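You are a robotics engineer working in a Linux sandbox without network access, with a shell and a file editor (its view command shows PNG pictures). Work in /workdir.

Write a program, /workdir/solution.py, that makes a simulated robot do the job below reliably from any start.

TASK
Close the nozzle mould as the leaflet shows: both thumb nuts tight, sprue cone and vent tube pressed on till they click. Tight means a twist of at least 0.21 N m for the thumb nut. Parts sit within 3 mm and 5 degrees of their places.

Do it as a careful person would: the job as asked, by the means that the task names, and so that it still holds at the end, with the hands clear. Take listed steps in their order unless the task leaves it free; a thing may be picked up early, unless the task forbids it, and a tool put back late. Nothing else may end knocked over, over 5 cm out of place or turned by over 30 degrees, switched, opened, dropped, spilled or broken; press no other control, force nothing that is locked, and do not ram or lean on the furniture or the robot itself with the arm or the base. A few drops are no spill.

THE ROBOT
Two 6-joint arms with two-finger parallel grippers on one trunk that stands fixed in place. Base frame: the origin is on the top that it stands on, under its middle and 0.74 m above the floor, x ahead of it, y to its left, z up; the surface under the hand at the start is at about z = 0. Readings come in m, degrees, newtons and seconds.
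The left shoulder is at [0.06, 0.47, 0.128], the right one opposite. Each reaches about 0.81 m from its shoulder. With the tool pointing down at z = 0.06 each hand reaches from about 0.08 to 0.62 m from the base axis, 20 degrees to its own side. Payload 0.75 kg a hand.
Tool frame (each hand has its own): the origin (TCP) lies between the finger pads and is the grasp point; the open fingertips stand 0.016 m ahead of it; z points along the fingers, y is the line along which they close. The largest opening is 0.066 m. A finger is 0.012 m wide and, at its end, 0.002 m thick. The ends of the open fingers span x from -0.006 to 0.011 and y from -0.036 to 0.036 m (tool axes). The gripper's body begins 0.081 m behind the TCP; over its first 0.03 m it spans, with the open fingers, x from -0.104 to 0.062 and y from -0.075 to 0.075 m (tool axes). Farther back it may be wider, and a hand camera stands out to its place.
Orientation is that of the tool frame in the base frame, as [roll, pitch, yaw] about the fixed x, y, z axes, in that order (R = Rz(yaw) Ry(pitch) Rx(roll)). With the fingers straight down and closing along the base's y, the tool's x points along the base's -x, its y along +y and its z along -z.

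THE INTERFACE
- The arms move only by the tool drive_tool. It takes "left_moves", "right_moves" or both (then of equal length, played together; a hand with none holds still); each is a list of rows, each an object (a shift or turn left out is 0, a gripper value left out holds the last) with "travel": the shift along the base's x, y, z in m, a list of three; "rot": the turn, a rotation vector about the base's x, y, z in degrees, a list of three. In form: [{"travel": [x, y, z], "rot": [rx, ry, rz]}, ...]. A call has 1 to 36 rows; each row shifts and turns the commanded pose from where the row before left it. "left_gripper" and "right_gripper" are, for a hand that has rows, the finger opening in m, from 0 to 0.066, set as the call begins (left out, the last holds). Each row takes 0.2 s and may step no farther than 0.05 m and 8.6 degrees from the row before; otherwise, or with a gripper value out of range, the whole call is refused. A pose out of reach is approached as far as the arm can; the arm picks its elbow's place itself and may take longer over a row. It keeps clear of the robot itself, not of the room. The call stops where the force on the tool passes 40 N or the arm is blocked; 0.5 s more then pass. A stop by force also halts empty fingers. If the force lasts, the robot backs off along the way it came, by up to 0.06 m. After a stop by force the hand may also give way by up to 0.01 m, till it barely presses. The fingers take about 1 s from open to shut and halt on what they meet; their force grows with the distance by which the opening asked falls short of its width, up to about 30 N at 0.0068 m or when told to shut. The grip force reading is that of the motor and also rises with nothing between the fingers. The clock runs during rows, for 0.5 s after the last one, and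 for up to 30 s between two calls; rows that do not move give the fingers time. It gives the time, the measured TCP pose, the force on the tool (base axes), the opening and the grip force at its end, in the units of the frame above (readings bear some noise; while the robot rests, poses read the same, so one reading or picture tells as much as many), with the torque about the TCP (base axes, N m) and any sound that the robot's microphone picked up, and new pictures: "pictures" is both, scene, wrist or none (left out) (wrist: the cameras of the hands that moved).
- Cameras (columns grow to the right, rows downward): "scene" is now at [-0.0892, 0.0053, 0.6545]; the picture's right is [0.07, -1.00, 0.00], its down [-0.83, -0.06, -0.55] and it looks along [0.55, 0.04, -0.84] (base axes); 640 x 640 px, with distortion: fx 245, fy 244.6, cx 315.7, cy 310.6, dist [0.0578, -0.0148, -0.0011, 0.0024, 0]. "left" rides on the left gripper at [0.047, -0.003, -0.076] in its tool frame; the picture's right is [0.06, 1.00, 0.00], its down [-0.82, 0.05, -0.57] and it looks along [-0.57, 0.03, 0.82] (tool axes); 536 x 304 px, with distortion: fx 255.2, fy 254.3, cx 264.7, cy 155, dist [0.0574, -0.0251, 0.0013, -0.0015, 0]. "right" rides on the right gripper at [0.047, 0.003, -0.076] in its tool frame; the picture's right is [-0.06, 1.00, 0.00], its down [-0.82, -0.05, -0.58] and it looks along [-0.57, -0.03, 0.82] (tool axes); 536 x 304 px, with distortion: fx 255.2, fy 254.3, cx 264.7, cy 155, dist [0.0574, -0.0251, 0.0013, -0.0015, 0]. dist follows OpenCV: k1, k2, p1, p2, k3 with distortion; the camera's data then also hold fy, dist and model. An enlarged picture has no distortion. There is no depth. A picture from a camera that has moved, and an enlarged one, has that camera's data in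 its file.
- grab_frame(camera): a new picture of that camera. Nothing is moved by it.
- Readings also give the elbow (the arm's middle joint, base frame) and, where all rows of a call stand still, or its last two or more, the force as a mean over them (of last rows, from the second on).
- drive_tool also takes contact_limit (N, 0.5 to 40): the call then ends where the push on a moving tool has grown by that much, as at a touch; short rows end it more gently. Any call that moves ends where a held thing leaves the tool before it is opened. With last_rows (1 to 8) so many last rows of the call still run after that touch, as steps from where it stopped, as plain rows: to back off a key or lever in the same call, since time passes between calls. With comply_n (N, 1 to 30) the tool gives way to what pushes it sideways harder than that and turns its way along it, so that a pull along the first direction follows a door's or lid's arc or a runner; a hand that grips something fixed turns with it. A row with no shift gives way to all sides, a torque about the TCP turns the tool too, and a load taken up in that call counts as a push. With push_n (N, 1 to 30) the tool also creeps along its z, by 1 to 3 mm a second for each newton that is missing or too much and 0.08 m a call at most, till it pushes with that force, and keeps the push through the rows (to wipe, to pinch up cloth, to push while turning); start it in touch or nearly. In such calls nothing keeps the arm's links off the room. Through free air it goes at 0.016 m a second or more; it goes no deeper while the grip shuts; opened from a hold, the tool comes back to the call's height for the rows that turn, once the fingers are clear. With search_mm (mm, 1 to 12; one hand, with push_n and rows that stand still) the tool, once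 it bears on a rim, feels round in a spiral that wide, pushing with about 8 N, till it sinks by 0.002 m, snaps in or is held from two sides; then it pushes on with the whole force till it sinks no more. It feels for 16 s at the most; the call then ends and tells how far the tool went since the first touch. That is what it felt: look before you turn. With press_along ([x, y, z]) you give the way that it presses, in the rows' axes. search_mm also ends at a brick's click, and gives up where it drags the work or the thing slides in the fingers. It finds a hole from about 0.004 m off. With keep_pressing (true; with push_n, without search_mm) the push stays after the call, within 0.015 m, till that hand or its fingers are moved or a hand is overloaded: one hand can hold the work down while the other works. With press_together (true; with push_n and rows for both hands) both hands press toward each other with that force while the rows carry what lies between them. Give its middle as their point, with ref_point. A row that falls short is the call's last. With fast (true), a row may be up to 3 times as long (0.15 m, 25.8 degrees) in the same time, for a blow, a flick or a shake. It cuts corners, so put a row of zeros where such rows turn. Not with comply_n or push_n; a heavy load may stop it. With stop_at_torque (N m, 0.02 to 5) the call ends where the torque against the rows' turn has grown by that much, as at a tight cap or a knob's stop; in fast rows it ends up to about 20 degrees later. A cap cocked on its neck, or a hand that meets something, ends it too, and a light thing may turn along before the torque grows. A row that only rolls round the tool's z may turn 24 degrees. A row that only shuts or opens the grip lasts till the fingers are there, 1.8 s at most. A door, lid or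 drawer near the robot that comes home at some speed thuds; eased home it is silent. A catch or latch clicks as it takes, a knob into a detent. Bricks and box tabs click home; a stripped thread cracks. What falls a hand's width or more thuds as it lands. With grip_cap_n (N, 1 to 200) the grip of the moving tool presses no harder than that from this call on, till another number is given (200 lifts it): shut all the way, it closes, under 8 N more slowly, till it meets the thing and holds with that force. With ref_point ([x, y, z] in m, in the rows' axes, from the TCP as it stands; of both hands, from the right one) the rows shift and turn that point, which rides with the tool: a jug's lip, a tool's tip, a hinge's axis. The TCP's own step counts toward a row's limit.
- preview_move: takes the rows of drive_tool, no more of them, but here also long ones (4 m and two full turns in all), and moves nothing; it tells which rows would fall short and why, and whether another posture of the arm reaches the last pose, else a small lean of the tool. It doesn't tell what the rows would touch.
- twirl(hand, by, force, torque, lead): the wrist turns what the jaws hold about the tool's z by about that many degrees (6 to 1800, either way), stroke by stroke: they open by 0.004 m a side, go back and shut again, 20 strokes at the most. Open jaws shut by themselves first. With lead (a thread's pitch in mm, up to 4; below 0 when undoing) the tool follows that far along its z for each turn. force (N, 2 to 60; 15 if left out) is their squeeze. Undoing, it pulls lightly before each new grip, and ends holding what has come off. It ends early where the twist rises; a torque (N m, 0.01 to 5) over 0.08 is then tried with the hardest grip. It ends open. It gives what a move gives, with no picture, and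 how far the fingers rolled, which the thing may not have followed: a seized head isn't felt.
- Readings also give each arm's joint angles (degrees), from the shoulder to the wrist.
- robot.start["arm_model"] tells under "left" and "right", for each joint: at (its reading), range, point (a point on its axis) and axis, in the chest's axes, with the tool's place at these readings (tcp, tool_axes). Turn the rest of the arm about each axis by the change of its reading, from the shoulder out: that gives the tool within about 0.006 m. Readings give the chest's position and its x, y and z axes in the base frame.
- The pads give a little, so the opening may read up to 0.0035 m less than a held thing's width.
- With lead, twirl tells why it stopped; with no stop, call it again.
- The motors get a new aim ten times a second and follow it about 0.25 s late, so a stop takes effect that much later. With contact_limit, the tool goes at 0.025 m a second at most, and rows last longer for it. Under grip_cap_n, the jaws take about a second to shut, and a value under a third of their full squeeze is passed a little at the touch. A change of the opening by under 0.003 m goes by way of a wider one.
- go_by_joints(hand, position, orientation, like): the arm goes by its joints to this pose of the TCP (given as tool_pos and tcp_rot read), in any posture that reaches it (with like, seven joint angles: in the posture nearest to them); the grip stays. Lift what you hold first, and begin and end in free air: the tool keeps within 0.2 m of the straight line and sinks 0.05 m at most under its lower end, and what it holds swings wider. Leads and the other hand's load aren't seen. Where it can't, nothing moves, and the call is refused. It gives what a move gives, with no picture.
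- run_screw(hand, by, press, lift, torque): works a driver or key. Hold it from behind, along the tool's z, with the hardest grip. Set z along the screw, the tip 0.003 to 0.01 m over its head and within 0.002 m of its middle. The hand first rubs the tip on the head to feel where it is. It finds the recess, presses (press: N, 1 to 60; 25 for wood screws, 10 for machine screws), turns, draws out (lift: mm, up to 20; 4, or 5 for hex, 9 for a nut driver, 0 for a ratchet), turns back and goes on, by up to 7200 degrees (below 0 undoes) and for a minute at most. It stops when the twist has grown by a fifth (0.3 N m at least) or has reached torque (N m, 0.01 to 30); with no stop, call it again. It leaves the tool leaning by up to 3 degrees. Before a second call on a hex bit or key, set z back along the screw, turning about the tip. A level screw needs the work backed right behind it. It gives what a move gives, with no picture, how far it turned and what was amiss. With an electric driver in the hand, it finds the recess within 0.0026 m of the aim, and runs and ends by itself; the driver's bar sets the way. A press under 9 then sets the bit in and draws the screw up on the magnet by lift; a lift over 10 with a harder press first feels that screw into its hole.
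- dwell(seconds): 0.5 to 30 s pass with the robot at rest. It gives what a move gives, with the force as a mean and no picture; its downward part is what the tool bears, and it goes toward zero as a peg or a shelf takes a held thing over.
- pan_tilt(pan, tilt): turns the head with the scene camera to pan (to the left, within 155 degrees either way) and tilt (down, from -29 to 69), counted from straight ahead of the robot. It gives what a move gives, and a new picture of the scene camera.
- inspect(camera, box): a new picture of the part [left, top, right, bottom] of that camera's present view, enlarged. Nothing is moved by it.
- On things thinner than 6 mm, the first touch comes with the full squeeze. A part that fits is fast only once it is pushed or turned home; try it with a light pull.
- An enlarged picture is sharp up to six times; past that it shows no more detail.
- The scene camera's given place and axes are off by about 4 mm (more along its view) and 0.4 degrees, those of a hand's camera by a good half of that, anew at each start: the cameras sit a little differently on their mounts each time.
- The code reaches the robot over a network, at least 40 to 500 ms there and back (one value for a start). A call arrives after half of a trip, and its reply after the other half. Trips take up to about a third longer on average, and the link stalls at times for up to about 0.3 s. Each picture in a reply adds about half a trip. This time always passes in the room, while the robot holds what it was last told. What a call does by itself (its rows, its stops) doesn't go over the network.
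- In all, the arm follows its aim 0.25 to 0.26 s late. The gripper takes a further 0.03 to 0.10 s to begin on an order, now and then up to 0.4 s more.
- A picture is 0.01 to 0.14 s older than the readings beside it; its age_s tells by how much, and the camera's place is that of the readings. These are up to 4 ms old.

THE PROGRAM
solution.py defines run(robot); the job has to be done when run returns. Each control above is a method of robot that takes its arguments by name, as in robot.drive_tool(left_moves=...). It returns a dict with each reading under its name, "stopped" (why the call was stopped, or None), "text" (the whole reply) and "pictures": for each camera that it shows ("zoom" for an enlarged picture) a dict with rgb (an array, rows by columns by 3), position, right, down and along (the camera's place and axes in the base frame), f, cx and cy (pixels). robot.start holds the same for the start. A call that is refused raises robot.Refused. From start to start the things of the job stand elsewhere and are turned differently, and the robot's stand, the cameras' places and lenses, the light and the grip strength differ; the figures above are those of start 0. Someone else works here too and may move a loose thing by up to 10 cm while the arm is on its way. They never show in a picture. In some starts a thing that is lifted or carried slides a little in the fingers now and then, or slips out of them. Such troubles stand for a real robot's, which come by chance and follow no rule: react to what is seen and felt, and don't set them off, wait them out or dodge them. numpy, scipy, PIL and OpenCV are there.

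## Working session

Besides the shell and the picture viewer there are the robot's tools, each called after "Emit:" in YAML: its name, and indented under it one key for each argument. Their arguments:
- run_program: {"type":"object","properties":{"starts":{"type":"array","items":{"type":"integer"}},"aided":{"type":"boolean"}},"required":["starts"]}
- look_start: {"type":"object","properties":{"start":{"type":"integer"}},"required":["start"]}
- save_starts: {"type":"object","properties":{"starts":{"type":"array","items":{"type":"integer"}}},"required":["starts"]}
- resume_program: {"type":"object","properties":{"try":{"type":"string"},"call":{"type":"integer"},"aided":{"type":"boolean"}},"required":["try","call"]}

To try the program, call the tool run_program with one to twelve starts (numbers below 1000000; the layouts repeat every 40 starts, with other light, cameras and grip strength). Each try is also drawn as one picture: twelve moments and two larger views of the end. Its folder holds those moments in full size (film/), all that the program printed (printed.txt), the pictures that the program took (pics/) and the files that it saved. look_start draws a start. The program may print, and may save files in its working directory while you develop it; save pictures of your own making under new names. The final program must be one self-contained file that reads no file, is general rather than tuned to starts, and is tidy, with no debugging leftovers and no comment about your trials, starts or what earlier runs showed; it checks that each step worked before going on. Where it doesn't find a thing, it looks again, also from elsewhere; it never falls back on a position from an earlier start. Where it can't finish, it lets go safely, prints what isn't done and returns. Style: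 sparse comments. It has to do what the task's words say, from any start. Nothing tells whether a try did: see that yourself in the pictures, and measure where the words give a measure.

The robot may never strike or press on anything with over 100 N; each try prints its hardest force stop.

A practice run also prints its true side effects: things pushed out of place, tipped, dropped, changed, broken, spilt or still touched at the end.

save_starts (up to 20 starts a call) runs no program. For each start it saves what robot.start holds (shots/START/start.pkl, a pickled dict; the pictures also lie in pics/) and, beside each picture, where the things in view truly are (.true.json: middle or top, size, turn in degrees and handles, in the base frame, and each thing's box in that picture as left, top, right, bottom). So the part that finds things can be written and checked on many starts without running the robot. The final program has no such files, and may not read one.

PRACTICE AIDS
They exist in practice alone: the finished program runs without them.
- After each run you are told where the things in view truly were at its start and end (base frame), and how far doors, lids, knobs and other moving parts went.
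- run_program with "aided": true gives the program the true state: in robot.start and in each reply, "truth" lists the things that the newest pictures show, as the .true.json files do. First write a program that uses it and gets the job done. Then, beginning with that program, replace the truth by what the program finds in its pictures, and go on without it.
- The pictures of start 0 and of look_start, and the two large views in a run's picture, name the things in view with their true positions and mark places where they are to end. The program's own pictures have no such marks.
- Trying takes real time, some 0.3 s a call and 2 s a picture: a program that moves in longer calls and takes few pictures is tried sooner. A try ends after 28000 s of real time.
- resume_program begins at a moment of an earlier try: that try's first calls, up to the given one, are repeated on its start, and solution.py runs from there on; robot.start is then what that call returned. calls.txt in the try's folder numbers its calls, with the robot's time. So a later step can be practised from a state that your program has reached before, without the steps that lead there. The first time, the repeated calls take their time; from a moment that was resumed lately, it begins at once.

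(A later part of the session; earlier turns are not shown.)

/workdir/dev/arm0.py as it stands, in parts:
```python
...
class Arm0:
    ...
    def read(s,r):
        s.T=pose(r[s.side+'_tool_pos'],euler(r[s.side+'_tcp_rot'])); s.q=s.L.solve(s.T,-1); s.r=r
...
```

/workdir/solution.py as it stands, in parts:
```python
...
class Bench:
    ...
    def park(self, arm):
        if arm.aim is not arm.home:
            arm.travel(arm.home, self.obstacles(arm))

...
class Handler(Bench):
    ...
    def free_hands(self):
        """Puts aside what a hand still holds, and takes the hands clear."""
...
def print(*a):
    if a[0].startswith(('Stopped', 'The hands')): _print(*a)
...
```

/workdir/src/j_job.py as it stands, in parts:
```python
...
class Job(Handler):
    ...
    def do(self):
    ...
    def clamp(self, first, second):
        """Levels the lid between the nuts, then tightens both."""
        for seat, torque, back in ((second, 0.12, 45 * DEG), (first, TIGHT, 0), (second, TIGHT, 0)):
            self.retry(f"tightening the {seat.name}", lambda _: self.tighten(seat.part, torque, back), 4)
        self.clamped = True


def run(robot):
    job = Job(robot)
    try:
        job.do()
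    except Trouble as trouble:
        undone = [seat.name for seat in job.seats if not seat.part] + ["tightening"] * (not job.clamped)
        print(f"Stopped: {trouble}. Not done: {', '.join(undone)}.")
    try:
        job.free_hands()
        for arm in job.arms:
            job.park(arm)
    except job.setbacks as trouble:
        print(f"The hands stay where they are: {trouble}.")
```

```bash
cd /workdir && python3 - <<'E'
p='src/j_job.py'
s=open(p).read()
old=s[s.index("def run(robot):"):]
new='''def run(robot):
    job = Job(robot)
    try:
        job.do()
    except job.setbacks as trouble:
        undone = [seat.name for seat in job.seats if not seat.part] + ["tightening"] * (not job.clamped)
        print(f"Stopped: {trouble}. Not done: {', '.join(undone)}.")
    finally:
        job.withdraw()
'''
s=s.replace(old,new)
s=s.replace('''        self.clamped = True

''','''        self.clamped = True

    def withdraw(self):
        try:
            self.free_hands()
            for arm in self.arms:
                self.park(arm)
        except self.setbacks as trouble:
            print(f"The hands stay where they are: {trouble}.")

''')
open(p,'w').write(s)
E
python3 final.py && sed -n 1,520p solution.py
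```

```text
1909 lines; long: []
attributes never read set()
undefined set() globals unused {'_'}
"""Closes the nozzle mould: core, halves, clips, lid, thumb nuts, sprue cone, vent tube."""
from functools import cached_property
from itertools import product

import cv2
import numpy as np
from scipy.spatial import ConvexHull

MM = 1e-3
DEG = np.pi / 180
X, Y, Z = np.eye(3)


# ---------------------------------------------------------------- poses

def rot(v):
    return cv2.Rodrigues(np.asarray(v, float))[0]


def rotvec(R):
    v = np.array([R[2, 1] - R[1, 2], R[0, 2] - R[2, 0], R[1, 0] - R[0, 1]]) / 2
    s, c = np.linalg.norm(v), (np.trace(R[:3, :3]) - 1) / 2
    if c < -0.99:
        return cv2.Rodrigues(np.ascontiguousarray(R[:3, :3]))[0].ravel()
    return v if s < 1e-9 else v / s * np.arctan2(s, c)


def euler(degrees):
    roll, pitch, yaw = np.array(degrees) * DEG
    return rot(Z * yaw) @ rot(Y * pitch) @ rot(X * roll)


def pose(p=(0, 0, 0), R=None):
    T = np.eye(4)
    T[:3, 3] = p
    if R is not None:
        T[:3, :3] = R
    return T


def upright(x, y, z=0.0, yaw=0.0):
    return pose((x, y, z), rot(Z * yaw))


def inv(T):
    return pose(-T[:3, :3].T @ T[:3, 3], T[:3, :3].T)


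def apply(T, p):
    return np.asarray(p, float) @ T[:3, :3].T + T[:3, 3]


def nudged(T, d):
    return pose(T[:3, 3] + d[:3], rot(d[3:]) @ T[:3, :3])


def shifted(T, v):
    return pose(T[:3, 3] + v, T[:3, :3])


def gap(A, B):
    """The shift and turn that lead from pose B to pose A."""
    return np.concatenate([A[:3, 3] - B[:3, 3], rotvec(A[:3, :3] @ B[:3, :3].T)])


def yaw_of(T):
    return np.arctan2(T[1, 0] - T[0, 1], T[0, 0] + T[1, 1])


def tilt_of(T):
    return np.arccos(np.clip(T[2, 2], -1, 1))


def wrap(a, period=2 * np.pi):
    return (a + period / 2) % period - period / 2


def norm(v):
    return np.linalg.norm(v, axis=-1)


def unit(v):
    v = np.asarray(v, float)
    return v / np.maximum(norm(v), 1e-12)[..., None]


def pointing_down(heading):
    """Tool axes with the fingers down and the hand camera looking along the heading."""
    return rot(Z * heading) @ np.diag([-1.0, 1.0, -1.0])


# ---------------------------------------------------------------- kinematics

JOINTS = [0, 1, 3, 4, 5, 6]  # the third of the seven readings belongs to no joint


class Linkage:
    """Waist, shoulder, elbow and a spherical wrist; all angles are zero with the arm straight up."""

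    def __init__(self, model, chest):
        point = np.array(model["point"])[JOINTS] + chest
        axis = np.array(model["axis"])[JOINTS]
        tcp = np.array(model["tcp"]) + chest
        R = np.array(model["tool_axes"]).T
        self.shoulder = point[1]
        self.upper, self.fore, self.hand = norm(point[2] - point[1]), norm(point[4] - point[2]), norm(tcp - point[4])
        self.limits = np.tile([-np.pi, np.pi], (6, 1))
        q = self.solve(pose(tcp, R), margin=0)
        self.sign = np.sign((self.frames(q)[1] * axis).sum(1))
        self.zero = q - self.sign * np.array(model["at"])[JOINTS] * DEG
        self.limits = np.sort(self.zero[:, None] + self.sign[:, None] * np.array(model["range"])[JOINTS] * DEG)

    def frames(self, q):
        """Points on the joint axes, the axes, and the tool's pose."""
        R0 = rot(Z * q[0])
        R1 = R0 @ rot(Y * q[1])
        R2 = R1 @ rot(Y * q[2])
        R3 = R2 @ rot(Z * q[3])
        R4 = R3 @ rot(Y * q[4])
        elbow = self.shoulder + R1[:, 2] * self.upper
        wrist = elbow + R2[:, 2] * self.fore
        points = np.array([self.shoulder, self.shoulder, elbow, wrist, wrist, wrist])
        axes = np.array([Z, R0[:, 1], R0[:, 1], R2[:, 2], R3[:, 1], R4[:, 2]])
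        return points, axes, pose(wrist + R4[:, 2] * self.hand, R4 @ rot(Z * q[5]))

    def tool(self, q):
        return self.frames(q)[2]

    def jacobian(self, q):
        points, axes, T = self.frames(q)
        return np.vstack([np.cross(axes, T[:3, 3] - points).T, axes.T])

    def solve(self, T, margin=3 * DEG):
        """Elbow-up joint angles for a tool pose, or None."""
        w = T[:3, 3] - T[:3, 2] * self.hand - self.shoulder
        c = (w @ w - self.upper ** 2 - self.fore ** 2) / (2 * self.upper * self.fore)
        if abs(c) > 1:
            return None
        waist, elbow = np.arctan2(w[1], w[0]), np.arccos(c)
        shoulder = (np.arctan2(np.hypot(w[0], w[1]), w[2])
                    - np.arctan2(self.fore * np.sin(elbow), self.upper + self.fore * c))
        M = (rot(Z * waist) @ rot(Y * (shoulder + elbow))).T @ T[:3, :3]
        q = np.array([waist, shoulder, elbow, np.arctan2(M[1, 2], M[0, 2]),
                      np.arccos(np.clip(M[2, 2], -1, 1)), np.arctan2(M[2, 1], -M[2, 0])])
        if np.any(q < self.limits[:, 0] + margin) or np.any(q > self.limits[:, 1] - margin):
            return None
        return q


# ---------------------------------------------------------------- meshes

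def ears(outline):
    """Triangles that fill a counter-clockwise outline."""
    def area(a, b, c):
        return (b[0] - a[0]) * (c[..., 1] - a[1]) - (b[1] - a[1]) * (c[..., 0] - a[0])

    left, out = list(range(len(outline))), []
    while len(left) > 3:
        for k in range(len(left)):
            ear = [left[k - 2], left[k - 1], left[k]]
            a, b, c = outline[ear]
            rest = outline[[i for i in left if i not in ear]]
            inside = np.minimum(np.minimum(area(a, b, rest), area(b, c, rest)), area(c, a, rest)) >= 0
            if area(a, b, c) > 0 and not inside.any():
                break
        out.append(ear)
        left.remove(ear[1])
    return np.array(out + [left])


def loft(levels, hollow=False, creases=True):
    """Triangles and edges of a stack of (outline, height) in mm; a hollow stack closes on itself."""
    rings = np.array([np.c_[o, np.full(len(o), z)] for o, z in levels]) * MM
    a = rings if hollow else rings[:-1]
    d = np.roll(rings, -1, 0) if hollow else rings[1:]
    b, c = np.roll(a, -1, 1), np.roll(d, -1, 1)
    tris = [np.stack([a, b, c], 2).reshape(-1, 3, 3), np.stack([a, c, d], 2).reshape(-1, 3, 3)]
    faces = np.concatenate([unit(np.cross(c - a, d - b)), (a + b + c + d) / 4], 2)
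    if hollow:
        below, above = np.roll(faces, 1, 0), faces
    else:
        fill = ears(rings[len(rings) // 2])
        tris += [rings[0][fill[:, ::-1]], rings[-1][fill]]
        foot, top = (np.tile(np.r_[n, r.mean(0)], (1, len(r), 1)) for n, r in ((-Z, rings[0]), (Z, rings[-1])))
        below, above = np.concatenate([foot, faces]), np.concatenate([faces, top])
    ends = np.concatenate([np.stack([a, d], 2), np.stack([rings, np.roll(rings, -1, 1)], 2)]).reshape(-1, 2, 3)
    sides = np.concatenate([np.stack([np.roll(faces, 1, 1), faces], 2), np.stack([below, above], 2)]).reshape(-1, 2, 6)
    sharp = ((sides[:, 0, :3] * sides[:, 1, :3]).sum(1) < np.cos(33 * DEG)) & creases
    return np.concatenate(tris), ends, sides[..., :3], sides[..., 3:], sharp


def mark(outline, z):
    """The rim of a hole in a level face."""
    p = np.c_[outline, np.full(len(outline), z)] * MM
    ends = np.stack([p, np.roll(p, -1, 0)], 1)
    return (np.zeros((0, 3, 3)), ends, np.tile(Z if z else -Z, (len(p), 2, 1)),
            np.tile(p.mean(0), (len(p), 2, 1)), np.ones(len(p), bool))


def rect(x0, x1, y0, y1, inset=0.0):
    (x0, x1), (y0, y1) = np.sort([x0, x1]) + [inset, -inset], np.sort([y0, y1]) + [inset, -inset]
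    return np.array([[x0, y0], [x1, y0], [x1, y1], [x0, y1]], float)


def oval(a, b, power=2.0, n=32, x=0.0):
    t = np.arange(n) * 2 * np.pi / n
    p = np.c_[np.cos(t), np.sin(t)].round(12)
    return np.sign(p) * np.abs(p) ** (2 / power) * [a, b] + [x, 0]


def block(x0, x1, y0, y1, profile, **kw):
    return loft([(rect(x0, x1, y0, y1, inset), z) for inset, z in profile], **kw)


def lathe(profile, x=0.0, n=32, **kw):
    return loft([(oval(r, r, n=n, x=x), z) for r, z in profile], **kw)


def rounded(z0, z1, r):
    steps = [(r * (1 - np.sin(t)), r * (1 - np.cos(t))) for t in np.linspace(0, np.pi / 2, 4)]
    return [(i, z0 + h) for i, h in steps] + [(i, z1 - h) for i, h in steps[::-1]]


class Shape:
    def __init__(self, *pieces, turned=False):
        self.turned = turned
        self.tris, self.ends, self.normals, self.beside, self.sharp = (np.concatenate(x) for x in zip(*pieces))
        self.boxes = np.array([[p[0].min((0, 1)), p[0].max((0, 1))] for p in pieces if len(p[0])])
        corners = np.unique(self.tris.reshape(-1, 3), axis=0)
        self.hull = corners[ConvexHull(corners).vertices]
        self.low, self.high = corners.min(0), corners.max(0)
        self.middle = (self.low + self.high) / 2
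        self.radius = norm(corners - self.middle).max()

    @cached_property
    def dots(self):
        """Points spread over the surface."""
        mix = np.array([[i, j, 16 - i - j] for i in range(17) for j in range(17 - i)]) / 16
        points = (mix @ self.tris).reshape(-1, 3)
        first = np.unique((points / max(self.radius / 6, 5 * MM)).round(), axis=0, return_index=True)[1]
        return np.vstack([self.hull, points[first]])


class Body:
    def __init__(self, shape, T=None, colour=None):
        self.shape, self.T, self.colour = shape, T, colour

    def at(self, T):
        return Body(self.shape, T, self.colour)

    @property
    def middle(self):
        return apply(self.T, self.shape.middle)

    @property
    def hull(self):
        return apply(self.T, self.shape.hull)

    def distance(self, points):
        p = apply(inv(self.T), points)[:, None]
        if self.shape.turned:
            p = norm(p[..., :2])[..., None] * X + p * Z
        out = np.maximum(self.shape.boxes[:, 0] - p, p - self.shape.boxes[:, 1])
        return (norm(np.maximum(out, 0)) + np.minimum(out.max(2), 0)).min(1)


def clearance(movers, others, most=0.04):
    """The least distance between two groups of bodies, counted up to a limit."""
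    for mover in movers:
        middle = mover.middle
        for other in others:
            if (norm(middle - other.middle) < mover.shape.radius + other.shape.radius + most
                    and other.distance([middle])[0] < mover.shape.radius + most):
                most = min(most, other.distance(apply(mover.T, mover.shape.dots)).min())
    return most


# ---------------------------------------------------------------- the parts, in mm

DECK, STUD, STUD_TOP, SPRUE, VENT = 14.0, 78.5, 96.2, -20.0, 26.0
THREAD, LEAD = 7.5 * MM, 1.25 * MM / (2 * np.pi)


def plate_shape():
    pieces = [block(-104.25, 104.25, -54.05, 54.05, [(0, 3.1), (0, DECK)]),
              block(-15, 15, -5, 5, [(0, DECK), (0, 27.5), (1.4, 29.1)])]
    fence = [(0, DECK), (0, 20.5), (1.4, 22.1)]
    for s in (1, -1):
        pieces.append(lathe([(4, DECK), (4, STUD_TOP - 1.6), (3, STUD_TOP)], x=s * STUD, n=24))
        pieces.append(block(-54, 54, s * 30.65, s * 38, fence))
        pieces += [block(e * 46.6, e * 54, s * 20, s * 30.65, fence) for e in (1, -1)]
    return Shape(*pieces)


def half_shape():
    outline = np.vstack([[[46, 0], [46, 30], [-46, 30], [-46, 0]], oval(33.9, 17.8, 2.8, 40)[20::-1]])
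    flanges = [loft([(rect(s * 46, s * 64, 0, t), z) for t, z in ((9, 0), (9, 48), (6, 54))]) for s in (1, -1)]
    shape = Shape(loft([(outline, 0), (outline, 56)]),
                  block(-6.7, 6.7, 27, 53.5, rounded(14.2, 53.8, 0.7), creases=False), *flanges)
    seams = (norm(np.abs(shape.ends[..., :2]) - [46 * MM, 0]) < 1e-6).all(1)
    shape.normals[seams] = 0
    return shape


def clip_shape():
    side = np.array([[11.5, 15.65], [-11.5, 15.65], [-11.5, 9.6], [4.45, 9.6]])
    return Shape(loft([(np.vstack([side, side[::-1] * [1, -1]]), z) for z in (0, 44)]))


def spigots():
    return [lathe([(r, 10), (r, 18.6), (r - 0.9, 20), (bore, 20), (bore, 10)], x=x, n=24, hollow=True)
            for x, r, bore in ((SPRUE, 6.85, 4.77), (VENT, 4.35, 2.22))]


def lid_shape():
    holes = [mark(oval(4.85, 4.85, x=x), z) for x in (STUD, -STUD) for z in (0, 10)]
    return Shape(block(-94.9, 94.9, -24.95, 24.95, [(0, 0), (0, 10)]), *spigots(), *holes)


def nut_shape():
    corners = oval(15, 15, n=10)
    head = (corners[:, None] + (np.roll(corners, -1, 0) - corners)[:, None] * np.arange(3)[:, None] / 3).reshape(-1, 2)
    collar, bore = oval(8, 8, n=30), oval(4.24, 4.24, n=30)
    return Shape(loft([(collar, 0), (collar, 5), (head, 5), (head, 16), (bore, 16), (bore, 0)], hollow=True),
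                 turned=True)


def cone_shape():
    shape = Shape(lathe([(12.05, 0), (12.05, 12), (21.05, 28), (21.05, 38), (18.87, 38), (18.87, 30), (5, 14.8),
                         (5, 12), (7.2, 12), (7.2, 0)], hollow=True), turned=True)
    shape.boxes = np.array([[[-r, -r, z], [r, r, 38]] for r, z in ((12.05, 0), (16.5, 12), (21.05, 20))]) * MM
    return shape


def leaflet_shape():
    shape = Shape(loft([(rect(-210, 210, -96, 96), 0), (rect(-210, 210, 42, 46), 265)]))
    shape.boxes = np.array([[[-210, -100 + 0.52 * z, z], [210, 96, z + 19]] for z in range(0, 265, 19)]) * MM
    return shape


SHAPES = {
    "plate": plate_shape(), "half": half_shape(), "clip": clip_shape(), "lid": lid_shape(), "nut": nut_shape(),
    "cone": cone_shape(), "leaflet": leaflet_shape(), "spigots": Shape(*spigots()),
    "core": Shape(loft([(oval(29, 13.05, 2.85, 48), 0), (oval(26, 10.05, 2.85, 48), 50)])),
    "tube": Shape(lathe([(7.82, 0), (7.82, 40), (4.72, 40), (4.72, 0)], hollow=True), turned=True),
}
PAINT = {"core": "green", "half": "orange", "clip": "blue", "nut": "yellow", "tube": "red"}


def finger_shapes(side):
    def piece(*levels):
        return Shape(loft([(rect(x0, x1, side * y0, side * y1), z) for x0, x1, y0, y1, z in levels]))

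    return (piece((-18, 17.47, 4.46, 21.5, -29), (-1.77, 8.2, 0, 1.8, 16.7)),
            piece((-26, 18, 9, 30, -81), (-30, 25, 7, 30, -55), (-25, 27, 6.2, 29, -47), (-22, 24, 5.5, 28, -40),
                  (-19.5, 18.8, 4.8, 24, -33), (-17.8, 17.3, 4.5, 21.3, -28.5)))


FINGERS = {side: finger_shapes(side) for side in (1, -1)}
PALM = Shape(*[block(x0, x1, -y, y, [(0, z0), (0, z1)]) for x0, x1, y, z0, z1 in (
    (-38, 28, 75, -114, -81), (28, 66, 12, -96, -71), (-104, -38, 24, -150, -81), (-38, 28, 33, -225, -114))])
LIMB = Shape(block(-30, 30, -35, 35, [(0, -20), (0, 325)]))
MAST = [Body(Shape(lathe([(50, 0), (50, 12)], n=12), lathe([(36, 12), (36, 45)], n=12), turned=True), np.eye(4)),
        Body(Shape(lathe([(22, 0), (22, 500)], n=12), turned=True), pose(R=rot(-Y * 10 * DEG)))]
FOOT = Shape(lathe([(100, 0), (100, 80)], n=12), lathe([(55, 80), (55, 150)], n=12), turned=True)

# the turn after which a part looks the same
PERIOD = {"plate": 180, "core": 180, "nut": 36, "cone": 1, "tube": 1}
# the sides that a fallen part may lie on, grouped by the number of turns that stand it up
SIDES = {"core": [[(0, 1, 0.06), (1, 0, 0.06)], [Z]],
         "half": [[-Y, (0, 0.517, -0.856)], [Z, (0.85, -0.53, 0), (-0.85, -0.53, 0)],
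                  [(0.513, 0.858, 0), (-0.513, 0.858, 0)], [Y]],
         "clip": [[X, -X, Y, -Y]], "lid": [[X, -X], [Z]], "nut": [[X, Y], [Z]],
         "cone": [[(0.952, 0, -0.306), X], [Z]], "tube": [[X]]}


def swing(a, b):
    """The least turn that takes one direction to another."""
    axis = np.cross(a, b)
    return rot((unit(axis) if norm(axis) > 1e-9 else X) * np.arctan2(norm(axis), np.dot(a, b)))


class Part(Body):
    def __init__(self, kind):
        super().__init__(SHAPES[kind], None, PAINT.get(kind))
        self.kind, self.period = kind, PERIOD.get(kind, 360) * DEG
        self.round = self.shape.turned
        self.seat = None
        middle = pose(self.shape.middle)
        flips = [middle @ pose(R=rot(X * a)) @ inv(middle) for a in (0, np.pi)[:1 + (kind in ("clip", "tube"))]]
        self.twins = np.array([flip @ upright(0, 0, 0, yaw) for flip in flips
                               for yaw in np.arange(0, 359 * DEG, max(self.period, 15 * DEG))])
        self.rests = [(turns, self.landed(pose(R=swing(down, -Z)) @ inv(middle)))
                      for turns, sides in enumerate([[-Z]] + SIDES.get(kind, [])) for down in sides]

    def landed(self, T):
        return shifted(T, -Z * apply(T, self.shape.hull)[:, 2].min())

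    @property
    def flat(self):
        return self.nearest_rest(self.T)[0] < 0.1 * DEG and abs(self.hull[:, 2].min()) < 0.1 * MM

    def nearest_rest(self, T):
        """The angle from a pose to the nearest way of lying, the turns that stand this up, and its pose."""
        if self.period < 2 * DEG and abs(T[2, 2]) < 0.9:
            T = T @ upright(0, 0, 0, np.arctan2(-T[2, 1], -T[2, 0]))
        cosine, turns, V, rest = max(((V[2, :3] @ rest[2, :3], turns, V, rest) for V in T @ self.twins
                                      for turns, rest in self.rests), key=lambda s: round(s[0], 9))
        R = swing(V[:3, :3] @ rest[2, :3], Z) @ V[:3, :3]
        lying = self.landed(pose(apply(V, self.shape.middle), R) @ pose(-self.shape.middle))
        return np.arccos(min(cosine, 1)), turns, lying


# ---------------------------------------------------------------- vision

# middle and half width of the hue in degrees, least saturation
COLOURS = {"orange": (21, 11, 0.45), "yellow": (46, 15, 0.33), "red": (358, 12, 0.35),
           "green": (152, 22, 0.23), "blue": (217, 16, 0.35)}


def tint(rgb, colour):
    """How well pixels fit a colour, from 0 to 1; without a colour all fit."""
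    if colour is None:
        return np.ones(rgb.shape[:2], np.float32)
    h, s, v = np.moveaxis(cv2.cvtColor(rgb, cv2.COLOR_RGB2HSV), -1, 0)
    hue, width, least = COLOURS[colour]
    return (np.clip((width - np.abs(wrap(h - hue, 360))) / 4 + 0.5, 0, 1)
            * np.clip((s - least) / 0.1 + 0.5, 0, 1) * np.clip((s * v - 6) / 6, 0, 1))


def camera_pose(picture):
    u, _, v = np.linalg.svd(np.array([picture["right"], picture["down"], picture["along"]]).T)
    return pose(picture["position"], u @ v)


class View:
    """A picture without distortion, the pose it was taken from, and what of the robot stands in it."""

    def __init__(self, picture, T=None, screens=()):
        self.f, self.c = picture["f"], np.array([picture["cx"], picture["cy"]], float) - 0.5
        self.T = camera_pose(picture) if T is None else T
        self.riders = [body.at(inv(self.T) @ body.T) for body in screens]
        rgb = np.asarray(picture["rgb"], np.float32)
        if "dist" in picture:
            lens, plain = (np.array([[self.f, 0, self.c[0]], [0, fy, self.c[1]], [0, 0, 1]])
                           for fy in (picture["fy"], self.f))
            maps = cv2.initUndistortRectifyMap(lens, np.array(picture["dist"], float), None, plain,
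                                               rgb.shape[1::-1], cv2.CV_32FC1)
            rgb = cv2.remap(rgb, *maps, cv2.INTER_LINEAR, borderMode=cv2.BORDER_REPLICATE)
        self.rgb = cv2.GaussianBlur(rgb, (0, 0), 0.5 if "dist" in picture else 0.8)
        self.size = np.array(self.rgb.shape[1::-1])
        self.levels = {}

    def level(self, colour, blur):
        if (colour, blur) not in self.levels:
            level = tint(self.rgb, colour) if colour else np.log(self.rgb.mean(2) + 15)
            self.levels[colour, blur] = cv2.GaussianBlur(level.astype(np.float32), (0, 0), blur)
        return self.levels[colour, blur]

    @property
    def screens(self):
        return [body.at(self.T @ body.T) for body in self.riders]

    def project(self, p):
        v = apply(inv(self.T), p)
        return v[..., :2] / np.maximum(v[..., 2:], 1e-3) * self.f + self.c

    def ray(self, uv):
        uv = (np.asarray(uv, float) - self.c) / self.f
        return np.concatenate([uv, np.ones_like(uv[..., :1])], -1) @ self.T[:3, :3].T

    def on_level(self, uv, z):
        d = self.ray(uv)
        return self.T[:3, 3] + d * (z - self.T[2, 3]) / np.minimum(d[..., 2:], -1e-3)

    def shows(self, uv, margin=3):
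        return np.all((uv > margin) & (uv < self.size - 1 - margin), -1)

    def sample(self, uv, image=None):
        return cv2.remap(self.rgb if image is None else image, uv.astype(np.float32), None,
                         cv2.INTER_LINEAR, borderMode=cv2.BORDER_REPLICATE)

    def hidden(self, points, bodies, slack=0.6 * MM):
        eye = self.T[:3, 3]
        rays = points - eye
        far = norm(rays)
        out = np.zeros(len(points), bool)
        for body in bodies:
            near = np.flatnonzero(~out & (norm(np.cross(rays, body.middle - eye)) < body.shape.radius * far))
            if not len(near):
                continue
            a, b, c = np.moveaxis(apply(body.T, body.shape.tris) - eye, 1, 0)
            dual = np.stack([np.cross(b, c), np.cross(c, a), np.cross(a, b)])
            volume = (dual[0] * a).sum(1)
            front = volume < -1e-14
            w = (dual[:, front] / volume[front, None]) @ rays[near].T
            out[near] = ((w.min(0) >= 0) & (w.sum(0) > 1 + slack / far[near])).any(0)
        return out

    def silhouette(self, bodies):
        mask = np.zeros(self.rgb.shape[:2], np.uint8)
        for body in bodies:
            tris = apply(body.T, body.shape.tris)
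            uv = self.project(tris[((tris - self.T[:3, 3]) @ self.T[:3, 2]).min(1) > 5 * MM])
            for tri in (np.clip(uv, -2e4, 2e4) * 16).round().astype(np.int32):
                cv2.fillConvexPoly(mask, tri, 1, shift=4)
        return mask


class Trace:
    """Points along the edges that a body shows in a view, and the steps in the picture near them."""

    def __init__(self, view, body, others=(), spacing=4.0, most=500):
        self.view, self.body = view, body
        shape = body.shape
        eye = apply(inv(body.T), view.T[:3, 3])
        facing = (shape.normals * (eye - shape.ends.mean(1))[:, None]).sum(2) > 0
        rim = facing[:, 0] != facing[:, 1]
        edge = np.flatnonzero(rim | (shape.sharp & facing.all(1)))
        ends = apply(body.T, shape.ends[edge])
```

```bash
cd /workdir && grep -n "print\|open(\|truth\|pickle\|imwrite\|save\|#" solution.py | head -80
```

```text
14:# ---------------------------------------------------------------- poses
92:# ---------------------------------------------------------------- kinematics
94:JOINTS = [0, 1, 3, 4, 5, 6]  # the third of the seven readings belongs to no joint
150:# ---------------------------------------------------------------- meshes
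278:# ---------------------------------------------------------------- the parts, in mm
367:# the turn after which a part looks the same
369:# the sides that a fallen part may lie on, grouped by the number of turns that stand it up
414:# ---------------------------------------------------------------- vision
416:# middle and half width of the hue in degrees, least saturation
558:            # next to the table a grey body ends where its shadow begins
671:# ---------------------------------------------------------------- finding things
826:# ---------------------------------------------------------------- an arm
840:SAG = np.array([0, 2.0, 1.5, 4, 8, 0]) * DEG  # of a joint, for each metre of lever
845:ROLL = 166 * DEG  # how far the last joint is used either way
854:        # joint offsets, flex of four joints, shift of the foot, and a remainder that holds only nearby
1087:# ---------------------------------------------------------------- what is where
1377:# ---------------------------------------------------------------- picking and setting down
1379:PINCH = np.array([3.2, 0, 16.7]) * MM  # the middle between the fingertips, in tool axes
1617:# ---------------------------------------------------------------- the job
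1619:TIGHT = 0.34  # N m beyond the wrist's own friction
1687:                print(f"{name}: {trouble}")
1722:        print(f"{seat.name}: {'clicked on' if seat.snaps else 'in place'}")
1882:            print(f"{nut.seat.name}: tight at {twist:.2f} N m")
1897:            print(f"The hands stay where they are: {trouble}.")
1906:        print(f"Stopped: {trouble}. Not done: {', '.join(undone)}.")
```

Emit:
run_program:
  starts: [1000,1001,1002,1003,1004,1005,1006,1007,1008,1009,1010,1011]
  aided: false

```text
start 1000: the program ran to its end; ended at 1119 s after 454 calls; force stops 0; side effects: none; picture: runs/029_start1000/film.png
truly, at the start (base frame, m): oval core middle [0.192, -0.002, 0.025], turned -107.0 degrees; mould half middle [0.077, 0.191, 0.028], turned 13.0 degrees; flange clip middle [0.404, -0.179, 0.022], turned 16.0 degrees; mould half middle [0.465, 0.093, 0.028], turned -176.0 degrees; flange clip middle [0.439, -0.011, 0.022], turned -169.0 degrees; mould lid middle [0.332, 0.339, 0.01], turned 96.0 degrees; thumb nut middle [0.224, 0.171, 0.008], turned -70.0 degrees; thumb nut middle [0.374, -0.289, 0.008], turned 147.0 degrees; sprue cone middle [0.277, -0.304, 0.019], turned -100.0 degrees; vent tube middle [0.156, -0.208, 0.02], turned -135.0 degrees; mould base plate middle [0.33, 0.05, 0.048], turned -90.0 degrees; leaflet middle [0.647, 0.086, 0.133], turned -91.0 degrees
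truly, at the end (base frame, m): mould half middle [0.304, 0.05, 0.042], turned 90.0 degrees; flange clip middle [0.331, -0.009, 0.036], turned -90.0 degrees; mould half middle [0.358, 0.05, 0.042], turned -90.0 degrees; flange clip middle [0.331, 0.111, 0.036], turned 90.0 degrees; mould lid middle [0.33, 0.05, 0.08], turned -90.0 degrees; thumb nut middle [0.33, 0.128, 0.088], turned 149.0 degrees; thumb nut middle [0.33, -0.029, 0.088], turned 94.0 degrees; sprue cone middle [0.33, 0.07, 0.099], turned -25.0 degrees; vent tube middle [0.33, 0.024, 0.1], turned -2.0 degrees; casting resin can middle [0.69, 0.6, 0.061], turned -70.0 degrees
core: in place
far half: in place
near half: in place
right clip: the clip is not where it was
right clip: in place
left clip: in place
lid: in place
right nut: in place
left nut: in place
right nut: tight at 0.42 N m
left nut: tight at 0.41 N m
sprue cone: clicked on
vent tube: clicked on

start 1001: the program ran to its end; ended at 1115 s after 402 calls; force stops 0; side effects: none; picture: runs/029_start1001/film.png
truly, at the start (base frame, m): oval core middle [0.484, -0.3, 0.025], turned 126.0 degrees; mould half middle [0.33, 0.323, 0.028], turned 47.0 degrees; flange clip middle [0.449, 0.138, 0.022], turned -74.0 degrees; mould half middle [0.174, 0.038, 0.028], turned -145.0 degrees; flange clip middle [0.387, -0.314, 0.022], turned 84.0 degrees; mould lid middle [0.468, 0.304, 0.01], turned 103.0 degrees; thumb nut middle [0.072, -0.094, 0.008], turned 104.0 degrees; thumb nut middle [0.325, -0.142, 0.008], turned -18.0 degrees; sprue cone middle [0.43, -0.075, 0.019], turned 40.0 degrees; vent tube middle [0.494, -0.155, 0.02], turned 128.0 degrees; mould base plate middle [0.33, 0.05, 0.048], turned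 -90.0 degrees; leaflet middle [0.649, 0.03, 0.133], turned -94.0 degrees
truly, at the end (base frame, m): mould half middle [0.303, 0.05, 0.042], turned 90.0 degrees; flange clip middle [0.331, 0.111, 0.036], turned 90.0 degrees; mould half middle [0.357, 0.05, 0.042], turned -90.0 degrees; flange clip middle [0.331, -0.009, 0.036], turned -90.0 degrees; mould lid middle [0.33, 0.05, 0.08], turned -90.0 degrees; thumb nut middle [0.33, 0.128, 0.088], turned 138.0 degrees; thumb nut middle [0.33, -0.029, 0.088], turned -50.0 degrees; sprue cone middle [0.33, 0.07, 0.099], turned 68.0 degrees; vent tube middle [0.331, 0.024, 0.1], turned -111.0 degrees; casting resin can middle [0.69, 0.6, 0.061], turned -70.0 degrees
core: in place
far half: in place
near half: in place
right clip: in place
left clip: in place
lid: in place
right nut: in place
left nut: in place
right nut: tight at 0.35 N m
left nut: tight at 0.35 N m
sprue cone: clicked on
vent tube: clicked on

start 1002: the program ran to its end; ended at 968 s after 399 calls; force stops 0; side effects: none; picture: runs/029_start1002/film.png
truly, at the start (base frame, m): oval core middle [0.213, -0.064, 0.025], turned -170.0 degrees; mould half middle [0.085, 0.287, 0.028], turned 30.0 degrees; flange clip middle [0.207, 0.326, 0.022], turned 151.0 degrees; mould half middle [0.263, 0.43, 0.028], turned 79.0 degrees; flange clip middle [0.343, -0.152, 0.022], turned 26.0 degrees; mould lid middle [0.394, 0.315, 0.01], turned -91.0 degrees; thumb nut middle [0.218, -0.005, 0.008], turned -46.0 degrees; thumb nut middle [0.114, 0.052, 0.008], turned -22.0 degrees; sprue cone middle [0.087, -0.083, 0.019], turned 158.0 degrees; vent tube middle [0.412, -0.066, 0.02], turned 152.0 degrees; leaflet middle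 [0.558, 0.096, 0.133], turned -90.0 degrees; mould base plate middle [0.23, 0.15, 0.048], turned -90.0 degrees
truly, at the end (base frame, m): mould half middle [0.257, 0.149, 0.042], turned -91.0 degrees; flange clip middle [0.231, 0.21, 0.036], turned 90.0 degrees; mould half middle [0.203, 0.15, 0.042], turned 90.0 degrees; flange clip middle [0.229, 0.088, 0.036], turned -90.0 degrees; mould lid middle [0.23, 0.149, 0.08], turned -90.0 degrees; thumb nut middle [0.23, 0.071, 0.088], turned -13.0 degrees; thumb nut middle [0.23, 0.228, 0.088], turned -55.0 degrees; sprue cone middle [0.23, 0.169, 0.099], turned -104.0 degrees; vent tube middle [0.23, 0.123, 0.1], turned -73.0 degrees; casting resin can middle [0.59, 0.7, 0.061], turned -70.0 degrees; spoke cross middle [0.29, -0.895, 0.006], turned -45.0 degrees
core: in place
far half: in place
near half: in place
right clip: in place
left clip: in place
lid: in place
right nut: in place
left nut: in place
right nut: tight at 0.38 N m
left nut: tight at 0.41 N m
sprue cone: clicked on
vent tube: clicked on

start 1003: the program ran to its end; ended at 1606 s after 610 calls; force stops 0; side effects: none; picture: runs/029_start1003/film.png
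truly, at the start (base frame, m): oval core middle [0.469, -0.256, 0.025], turned 147.0 degrees; mould half middle [0.475, 0.082, 0.028], turned -123.0 degrees; flange clip middle [0.222, 0.238, 0.022], turned 129.0 degrees; mould half middle [0.299, 0.271, 0.028], turned 76.0 degrees; flange clip middle [0.168, 0.148, 0.022], turned -20.0 degrees; mould lid middle [0.489, 0.288, 0.01], turned -101.0 degrees; thumb nut middle [0.453, -0.127, 0.008], turned -78.0 degrees; thumb nut middle [0.441, -0.03, 0.008], turned 163.0 degrees; sprue cone middle [0.17, -0.152, 0.019], turned 176.0 degrees; vent tube middle [0.431, -0.173, 0.02], turned 140.0 degrees; mould base plate middle [0.33, 0.05, 0.048], turned -90.0 degrees; leaflet middle [0.655, 0.114, 0.133], turned -89.0 degrees
truly, at the end (base frame, m): mould half middle [0.357, 0.051, 0.042], turned -90.0 degrees; flange clip middle [0.331, 0.111, 0.036], turned 90.0 degrees; mould half middle [0.303, 0.05, 0.042], turned 90.0 degrees; flange clip middle [0.331, -0.009, 0.036], turned -90.0 degrees; mould lid middle [0.33, 0.05, 0.08], turned -90.0 degrees; thumb nut middle [0.33, -0.029, 0.088], turned 126.0 degrees; thumb nut middle [0.33, 0.128, 0.088], turned -174.0 degrees; sprue cone middle [0.33, 0.07, 0.099], turned -101.0 degrees; vent tube middle [0.33, 0.024, 0.1], turned -31.0 degrees; casting resin can middle [0.69, 0.6, 0.061], turned -70.0 degrees
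core: the right arm was stopped on its way: stopped in row 13 (right hand): the held thing left the tool; the commanded pose is now the measured one
core: in place
far half: the half slipped out
far half: the left arm was stopped on its way: stopped in row 9 (left hand): the held thing left the tool; the commanded pose is now the measured one
far half: in place
near half: in place
right clip: in place
left clip: in place
lid: in place
right nut: in place
left nut: in place
right nut: tight at 0.36 N m
left nut: tight at 0.35 N m
sprue cone: clicked on
vent tube: clicked on

start 1004: the program ran to its end; ended at 1163 s after 441 calls; force stops 0; side effects: none; picture: runs/029_start1004/film.png
truly, at the start (base frame, m): oval core middle [0.196, 0.18, 0.025], turned -16.0 degrees; mould half middle [0.256, 0.399, 0.028], turned 25.0 degrees; flange clip middle [0.333, -0.038, 0.022], turned 118.0 degrees; mould half middle [0.13, 0.067, 0.028], turned 145.0 degrees; flange clip middle [0.18, -0.023, 0.022], turned 97.0 degrees; mould lid middle [0.413, 0.408, 0.01], turned 117.0 degrees; thumb nut middle [0.317, -0.149, 0.008], turned 40.0 degrees; thumb nut middle [0.376, -0.159, 0.008], turned 66.0 degrees; sprue cone middle [0.496, 0.192, 0.019], turned -7.0 degrees; vent tube middle [0.252, -0.197, 0.02], turned -180.0 degrees; mould base plate middle [0.33, 0.15, 0.048], turned -90.0 degrees; leaflet middle [0.66, 0.189, 0.133], turned -92.0 degrees
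truly, at the end (base frame, m): mould half middle [0.302, 0.151, 0.042], turned 89.0 degrees; flange clip middle [0.328, 0.089, 0.036], turned -91.0 degrees; mould half middle [0.356, 0.15, 0.042], turned -91.0 degrees; flange clip middle [0.33, 0.211, 0.036], turned 89.0 degrees; mould lid middle [0.329, 0.149, 0.08], turned -91.0 degrees; thumb nut middle [0.33, 0.229, 0.088], turned 98.0 degrees; thumb nut middle [0.328, 0.072, 0.088], turned 77.0 degrees; sprue cone middle [0.329, 0.169, 0.099], turned 55.0 degrees; vent tube middle [0.329, 0.123, 0.1], turned -59.0 degrees; spoke cross middle [0.39, -0.895, 0.006], turned -45.0 degrees
core: in place
far half: in place
near half: in place
right clip: in place
left clip: in place
lid: in place
right nut: in place
left nut: in place
right nut: tight at 0.34 N m
left nut: tight at 0.36 N m
sprue cone: clicked on
vent tube: clicked on

start 1005: the program ran to its end; ended at 1227 s after 478 calls; force stops 0; side effects: none; picture: runs/029_start1005/film.png
truly, at the start (base frame, m): oval core middle [0.436, 0.267, 0.025], turned -86.0 degrees; mould half middle [0.214, 0.43, 0.028], turned 102.0 degrees; flange clip middle [0.496, 0.142, 0.022], turned 79.0 degrees; mould half middle [0.132, 0.168, 0.028], turned 42.0 degrees; flange clip middle [0.189, -0.169, 0.022], turned 18.0 degrees; mould lid middle [0.462, 0.471, 0.01], turned -115.0 degrees; thumb nut middle [0.179, -0.227, 0.008], turned -151.0 degrees; thumb nut middle [0.227, -0.006, 0.008], turned -122.0 degrees; sprue cone middle [0.289, -0.159, 0.019], turned -38.0 degrees; vent tube middle [0.436, -0.042, 0.02], turned 41.0 degrees; mould base plate middle [0.33, 0.15, 0.048], turned -90.0 degrees; leaflet middle [0.667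, 0.241, 0.133], turned -90.0 degrees
truly, at the end (base frame, m): mould half middle [0.303, 0.15, 0.042], turned 89.0 degrees; flange clip middle [0.331, 0.21, 0.036], turned 90.0 degrees; mould half middle [0.357, 0.15, 0.042], turned -90.0 degrees; flange clip middle [0.33, 0.088, 0.036], turned -90.0 degrees; mould lid middle [0.33, 0.15, 0.08], turned -90.0 degrees; thumb nut middle [0.33, 0.071, 0.088], turned -162.0 degrees; thumb nut middle [0.33, 0.228, 0.088], turned -81.0 degrees; sprue cone middle [0.33, 0.17, 0.099], turned 35.0 degrees; vent tube middle [0.33, 0.124, 0.1], turned 158.0 degrees; spoke cross middle [0.39, -0.895, 0.006], turned -45.0 degrees
core: in place
far half: in place
near half: in place
right clip: the right arm was stopped on its way: stopped in row 9 (right hand): the held thing left the tool; the commanded pose is now the measured one
right clip: in place
left clip: in place
lid: in place
right nut: in place
left nut: in place
right nut: tight at 0.46 N m
left nut: tight at 0.36 N m
sprue cone: clicked on
vent tube: clicked on

start 1006: the program ran to its end; ended at 1105 s after 424 calls; force stops 0; side effects: none; picture: runs/029_start1006/film.png
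truly, at the start (base frame, m): oval core middle [0.308, -0.12, 0.025], turned 10.0 degrees; mould half middle [0.131, 0.241, 0.028], turned 17.0 degrees; flange clip middle [0.435, 0.143, 0.022], turned -14.0 degrees; mould half middle [0.419, 0.034, 0.028], turned 142.0 degrees; flange clip middle [0.259, -0.189, 0.022], turned 42.0 degrees; mould lid middle [0.339, 0.355, 0.01], turned -135.0 degrees; thumb nut middle [0.4, -0.075, 0.008], turned 95.0 degrees; thumb nut middle [0.288, -0.039, 0.008], turned -91.0 degrees; sprue cone middle [0.159, -0.034, 0.019], turned -131.0 degrees; vent tube middle [0.365, -0.308, 0.02], turned -50.0 degrees; mould base plate middle [0.28, 0.1, 0.048], turned -90.0 degrees; leaflet middle [0.602, 0.128, 0.133], turned -90.0 degrees
truly, at the end (base frame, m): mould half middle [0.253, 0.101, 0.042], turned 90.0 degrees; flange clip middle [0.281, 0.161, 0.036], turned 90.0 degrees; mould half middle [0.307, 0.099, 0.042], turned -90.0 degrees; flange clip middle [0.28, 0.039, 0.036], turned -90.0 degrees; mould lid middle [0.28, 0.1, 0.08], turned -90.0 degrees; thumb nut middle [0.28, 0.021, 0.088], turned 21.0 degrees; thumb nut middle [0.28, 0.178, 0.088], turned -10.0 degrees; sprue cone middle [0.28, 0.12, 0.099], turned -49.0 degrees; vent tube middle [0.28, 0.074, 0.1], turned 55.0 degrees; casting resin can middle [0.64, 0.65, 0.061], turned -70.0 degrees; spoke cross middle [0.34, -0.945, 0.006], turned -45.0 degrees
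core: in place
far half: in place
near half: in place
right clip: in place
left clip: in place
lid: in place
right nut: in place
left nut: in place
right nut: tight at 0.37 N m
left nut: tight at 0.40 N m
sprue cone: clicked on
vent tube: clicked on

start 1007: the program ran to its end; ended at 1377 s after 474 calls; force stops 0; side effects: none; picture: runs/029_start1007/film.png
truly, at the start (base frame, m): oval core middle [0.182, -0.09, 0.025], turned -166.0 degrees; mould half middle [0.183, 0.261, 0.028], turned -173.0 degrees; flange clip middle [0.234, 0.012, 0.022], turned 177.0 degrees; mould half middle [0.334, 0.417, 0.028], turned 47.0 degrees; flange clip middle [0.185, 0.095, 0.022], turned -107.0 degrees; mould lid middle [0.48, 0.337, 0.01], turned -90.0 degrees; thumb nut middle [0.518, 0.156, 0.008], turned -48.0 degrees; thumb nut middle [0.278, -0.081, 0.008], turned -172.0 degrees; sprue cone middle [0.227, -0.17, 0.019], turned -41.0 degrees; vent tube middle [0.504, -0.055, 0.02], turned 23.0 degrees; mould base plate middle [0.33, 0.1, 0.048], turned -90.0 degrees; leaflet middle [0.657, 0.023, 0.133], turned -91.0 degrees
truly, at the end (base frame, m): mould half middle [0.357, 0.099, 0.042], turned -90.0 degrees; flange clip middle [0.33, 0.04, 0.036], turned -90.0 degrees; mould half middle [0.303, 0.1, 0.042], turned 90.0 degrees; flange clip middle [0.33, 0.16, 0.036], turned 90.0 degrees; mould lid middle [0.33, 0.1, 0.08], turned -90.0 degrees; thumb nut middle [0.33, 0.178, 0.088], turned 95.0 degrees; thumb nut middle [0.33, 0.021, 0.088], turned -121.0 degrees; sprue cone middle [0.33, 0.12, 0.099], turned 32.0 degrees; vent tube middle [0.33, 0.074, 0.1], turned 136.0 degrees; spoke cross middle [0.39, -0.945, 0.006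], turned -45.0 degrees; casting resin can middle [0.69, 0.65, 0.061], turned -70.0 degrees
core: the left arm was stopped on its way: stopped in row 15 (left hand): the held thing left the tool; the commanded pose is now the measured one
core: in place
far half: in place
near half: in place
right clip: in place
left clip: in place
lid: in place
right nut: in place
left nut: in place
right nut: tight at 0.36 N m
left nut: tight at 0.40 N m
sprue cone: clicked on
vent tube: clicked on

start 1008: the program ran to its end; ended at 1670 s after 608 calls; force stops 0; side effects: none; picture: runs/029_start1008/film.png
truly, at the start (base frame, m): oval core middle [0.457, -0.051, 0.025], turned 59.0 degrees; mould half middle [0.205, 0.285, 0.028], turned -81.0 degrees; flange clip middle [0.496, -0.26, 0.022], turned -73.0 degrees; mould half middle [0.342, 0.305, 0.028], turned -111.0 degrees; flange clip middle [0.083, -0.115, 0.022], turned -64.0 degrees; mould lid middle [0.435, 0.331, 0.01], turned -91.0 degrees; thumb nut middle [0.495, 0.031, 0.008], turned 24.0 degrees; thumb nut middle [0.387, -0.187, 0.008], turned -46.0 degrees; sprue cone middle [0.307, -0.149, 0.019], turned 144.0 degrees; vent tube middle [0.25, -0.096, 0.02], turned 107.0 degrees; mould base plate middle [0.33, 0.05, 0.048], turned -90.0 degrees; leaflet middle [0.652, -0.022, 0.133], turned -93.0 degrees
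truly, at the end (base frame, m): mould half middle [0.357, 0.05, 0.042], turned -90.0 degrees; flange clip middle [0.331, -0.009, 0.036], turned -90.0 degrees; mould half middle [0.303, 0.05, 0.042], turned 90.0 degrees; flange clip middle [0.33, 0.11, 0.036], turned 90.0 degrees; mould lid middle [0.33, 0.05, 0.08], turned -90.0 degrees; thumb nut middle [0.33, 0.128, 0.088], turned -6.0 degrees; thumb nut middle [0.33, -0.029, 0.088], turned -120.0 degrees; sprue cone middle [0.33, 0.07, 0.099], turned -138.0 degrees; vent tube middle [0.33, 0.024, 0.1], turned -130.0 degrees; casting resin can middle [0.69, 0.6, 0.061], turned -70.0 degrees
core: in place
far half: the left arm was stopped on its way: stopped in row 9 (left hand): the held thing left the tool; the commanded pose is now the measured one
far half: the half is not where it was
far half: the left arm was stopped on its way: stopped in row 9 (left hand): the held thing left the tool; the commanded pose is now the measured one
far half: in place
near half: the left arm was stopped on its way: stopped in row 9 (left hand): the held thing left the tool; the commanded pose is now the measured one
near half: in place
right clip: in place
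left clip: in place
lid: in place
right nut: in place
left nut: the left arm was stopped on its way: stopped in row 8 (left hand): the held thing left the tool; the commanded pose is now the measured one
left nut: in place
right nut: tight at 0.34 N m
left nut: tight at 0.36 N m
sprue cone: clicked on
vent tube: clicked on

start 1009: the program ran to its end; ended at 1272 s after 499 calls; force stops 0; side effects: none; picture: runs/029_start1009/film.png
truly, at the start (base frame, m): oval core middle [0.438, 0.14, 0.025], turned 93.0 degrees; mould half middle [0.283, 0.433, 0.028], turned -88.0 degrees; flange clip middle [0.426, -0.303, 0.022], turned 25.0 degrees; mould half middle [0.151, 0.156, 0.028], turned -110.0 degrees; flange clip middle [0.4, -0.115, 0.022], turned 60.0 degrees; mould lid middle [0.444, 0.402, 0.01], turned -66.0 degrees; thumb nut middle [0.482, -0.007, 0.008], turned -133.0 degrees; thumb nut middle [0.269, -0.159, 0.008], turned 32.0 degrees; sprue cone middle [0.31, -0.09, 0.019], turned 130.0 degrees; vent tube middle [0.481, 0.177, 0.02], turned -62.0 degrees; mould base plate middle [0.33, 0.15, 0.048], turned -90.0 degrees; leaflet middle [0.651, 0.138, 0.133], turned -90.0 degrees
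truly, at the end (base frame, m): mould half middle [0.303, 0.149, 0.042], turned 90.0 degrees; flange clip middle [0.33, 0.089, 0.036], turned -90.0 degrees; mould half middle [0.357, 0.149, 0.042], turned -90.0 degrees; flange clip middle [0.331, 0.21, 0.036], turned 90.0 degrees; mould lid middle [0.33, 0.15, 0.08], turned -90.0 degrees; thumb nut middle [0.33, 0.228, 0.088], turned -74.0 degrees; thumb nut middle [0.33, 0.071, 0.088], turned 89.0 degrees; sprue cone middle [0.33, 0.17, 0.099], turned -156.0 degrees; vent tube middle [0.33, 0.124, 0.1], turned 35.0 degrees; spoke cross middle [0.39, -0.895, 0.006], turned -45.0 degrees; casting resin can middle [0.69, 0.7, 0.061], turned -70.0 degrees
core: in place
far half: in place
near half: in place
right clip: in place
left clip: the clip slipped out
left clip: in place
lid: in place
right nut: the nut is not where it was
right nut: in place
left nut: in place
right nut: tight at 0.34 N m
left nut: tight at 0.39 N m
sprue cone: clicked on
vent tube: clicked on

start 1010: the program ran to its end; ended at 1171 s after 454 calls; force stops 0; side effects: none; picture: runs/029_start1010/film.png
truly, at the start (base frame, m): oval core middle [0.452, 0.074, 0.025], turned 147.0 degrees; mould half middle [0.195, 0.077, 0.028], turned -128.0 degrees; flange clip middle [0.182, 0.205, 0.022], turned -101.0 degrees; mould half middle [0.232, 0.348, 0.028], turned -91.0 degrees; flange clip middle [0.338, -0.153, 0.022], turned 36.0 degrees; mould lid middle [0.447, 0.411, 0.01], turned 116.0 degrees; thumb nut middle [0.284, -0.123, 0.008], turned 148.0 degrees; thumb nut middle [0.342, -0.217, 0.008], turned 77.0 degrees; sprue cone middle [0.25, -0.054, 0.019], turned -63.0 degrees; vent tube middle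 [0.441, 0.009, 0.02], turned -122.0 degrees; mould base plate middle [0.33, 0.15, 0.048], turned -90.0 degrees; leaflet middle [0.645, 0.146, 0.133], turned -90.0 degrees
truly, at the end (base frame, m): mould half middle [0.357, 0.149, 0.042], turned -90.0 degrees; flange clip middle [0.331, 0.21, 0.036], turned 90.0 degrees; mould half middle [0.303, 0.15, 0.042], turned 90.0 degrees; flange clip middle [0.33, 0.09, 0.036], turned -90.0 degrees; mould lid middle [0.331, 0.15, 0.08], turned -90.0 degrees; thumb nut middle [0.33, 0.228, 0.088], turned -153.0 degrees; thumb nut middle [0.33, 0.071, 0.088], turned 126.0 degrees; sprue cone middle [0.331, 0.17, 0.099], turned 4.0 degrees; vent tube middle [0.331, 0.124, 0.1], turned -39.0 degrees; spoke cross middle [0.39, -0.895, 0.006], turned -45.0 degrees
core: in place
far half: in place
near half: in place
right clip: in place
left clip: in place
lid: in place
right nut: in place
left nut: in place
right nut: tight at 0.53 N m
left nut: tight at 0.36 N m
sprue cone: clicked on
vent tube: clicked on

start 1011: the program ran to its end; ended at 1292 s after 528 calls; force stops 0; side effects: none; picture: runs/029_start1011/film.png
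truly, at the start (base frame, m): oval core middle [0.178, -0.222, 0.025], turned 22.0 degrees; mould half middle [0.313, 0.389, 0.028], turned -88.0 degrees; flange clip middle [0.2, -0.001, 0.022], turned 168.0 degrees; mould half middle [0.163, 0.259, 0.028], turned -53.0 degrees; flange clip middle [0.45, 0.07, 0.022], turned -180.0 degrees; mould lid middle [0.396, 0.376, 0.01], turned -95.0 degrees; thumb nut middle [0.269, -0.172, 0.008], turned 106.0 degrees; thumb nut middle [0.467, -0.155, 0.008], turned -164.0 degrees; sprue cone middle [0.378, -0.085, 0.019], turned 16.0 degrees; vent tube middle [0.322, -0.234, 0.02], turned 16.0 degrees; mould base plate middle [0.33, 0.15, 0.048], turned -90.0 degrees; leaflet middle [0.648, 0.239, 0.133], turned -91.0 degrees
truly, at the end (base frame, m): mould half middle [0.303, 0.15, 0.042], turned 90.0 degrees; flange clip middle [0.329, 0.089, 0.036], turned -90.0 degrees; mould half middle [0.357, 0.15, 0.042], turned -90.0 degrees; flange clip middle [0.331, 0.21, 0.036], turned 90.0 degrees; mould lid middle [0.33, 0.149, 0.08], turned -90.0 degrees; thumb nut middle [0.33, 0.071, 0.088], turned 92.0 degrees; thumb nut middle [0.33, 0.228, 0.088], turned -174.0 degrees; sprue cone middle [0.33, 0.169, 0.099], turned 100.0 degrees; vent tube middle [0.33, 0.123, 0.1], turned 134.0 degrees; spoke cross middle [0.39, -0.895, 0.006], turned -45.0 degrees
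core: in place
far half: in place
near half: the left arm was stopped on its way: stopped in row 9 (left hand): the held thing left the tool; the commanded pose is now the measured one
near half: in place
right clip: in place
left clip: in place
lid: in place
right nut: the right arm was stopped on its way: stopped in row 9 (right hand): the held thing left the tool; the commanded pose is now the measured one
right nut: in place
left nut: in place
right nut: tight at 0.35 N m
left nut: tight at 0.40 N m
sprue cone: clicked on
vent tube: clicked on
```

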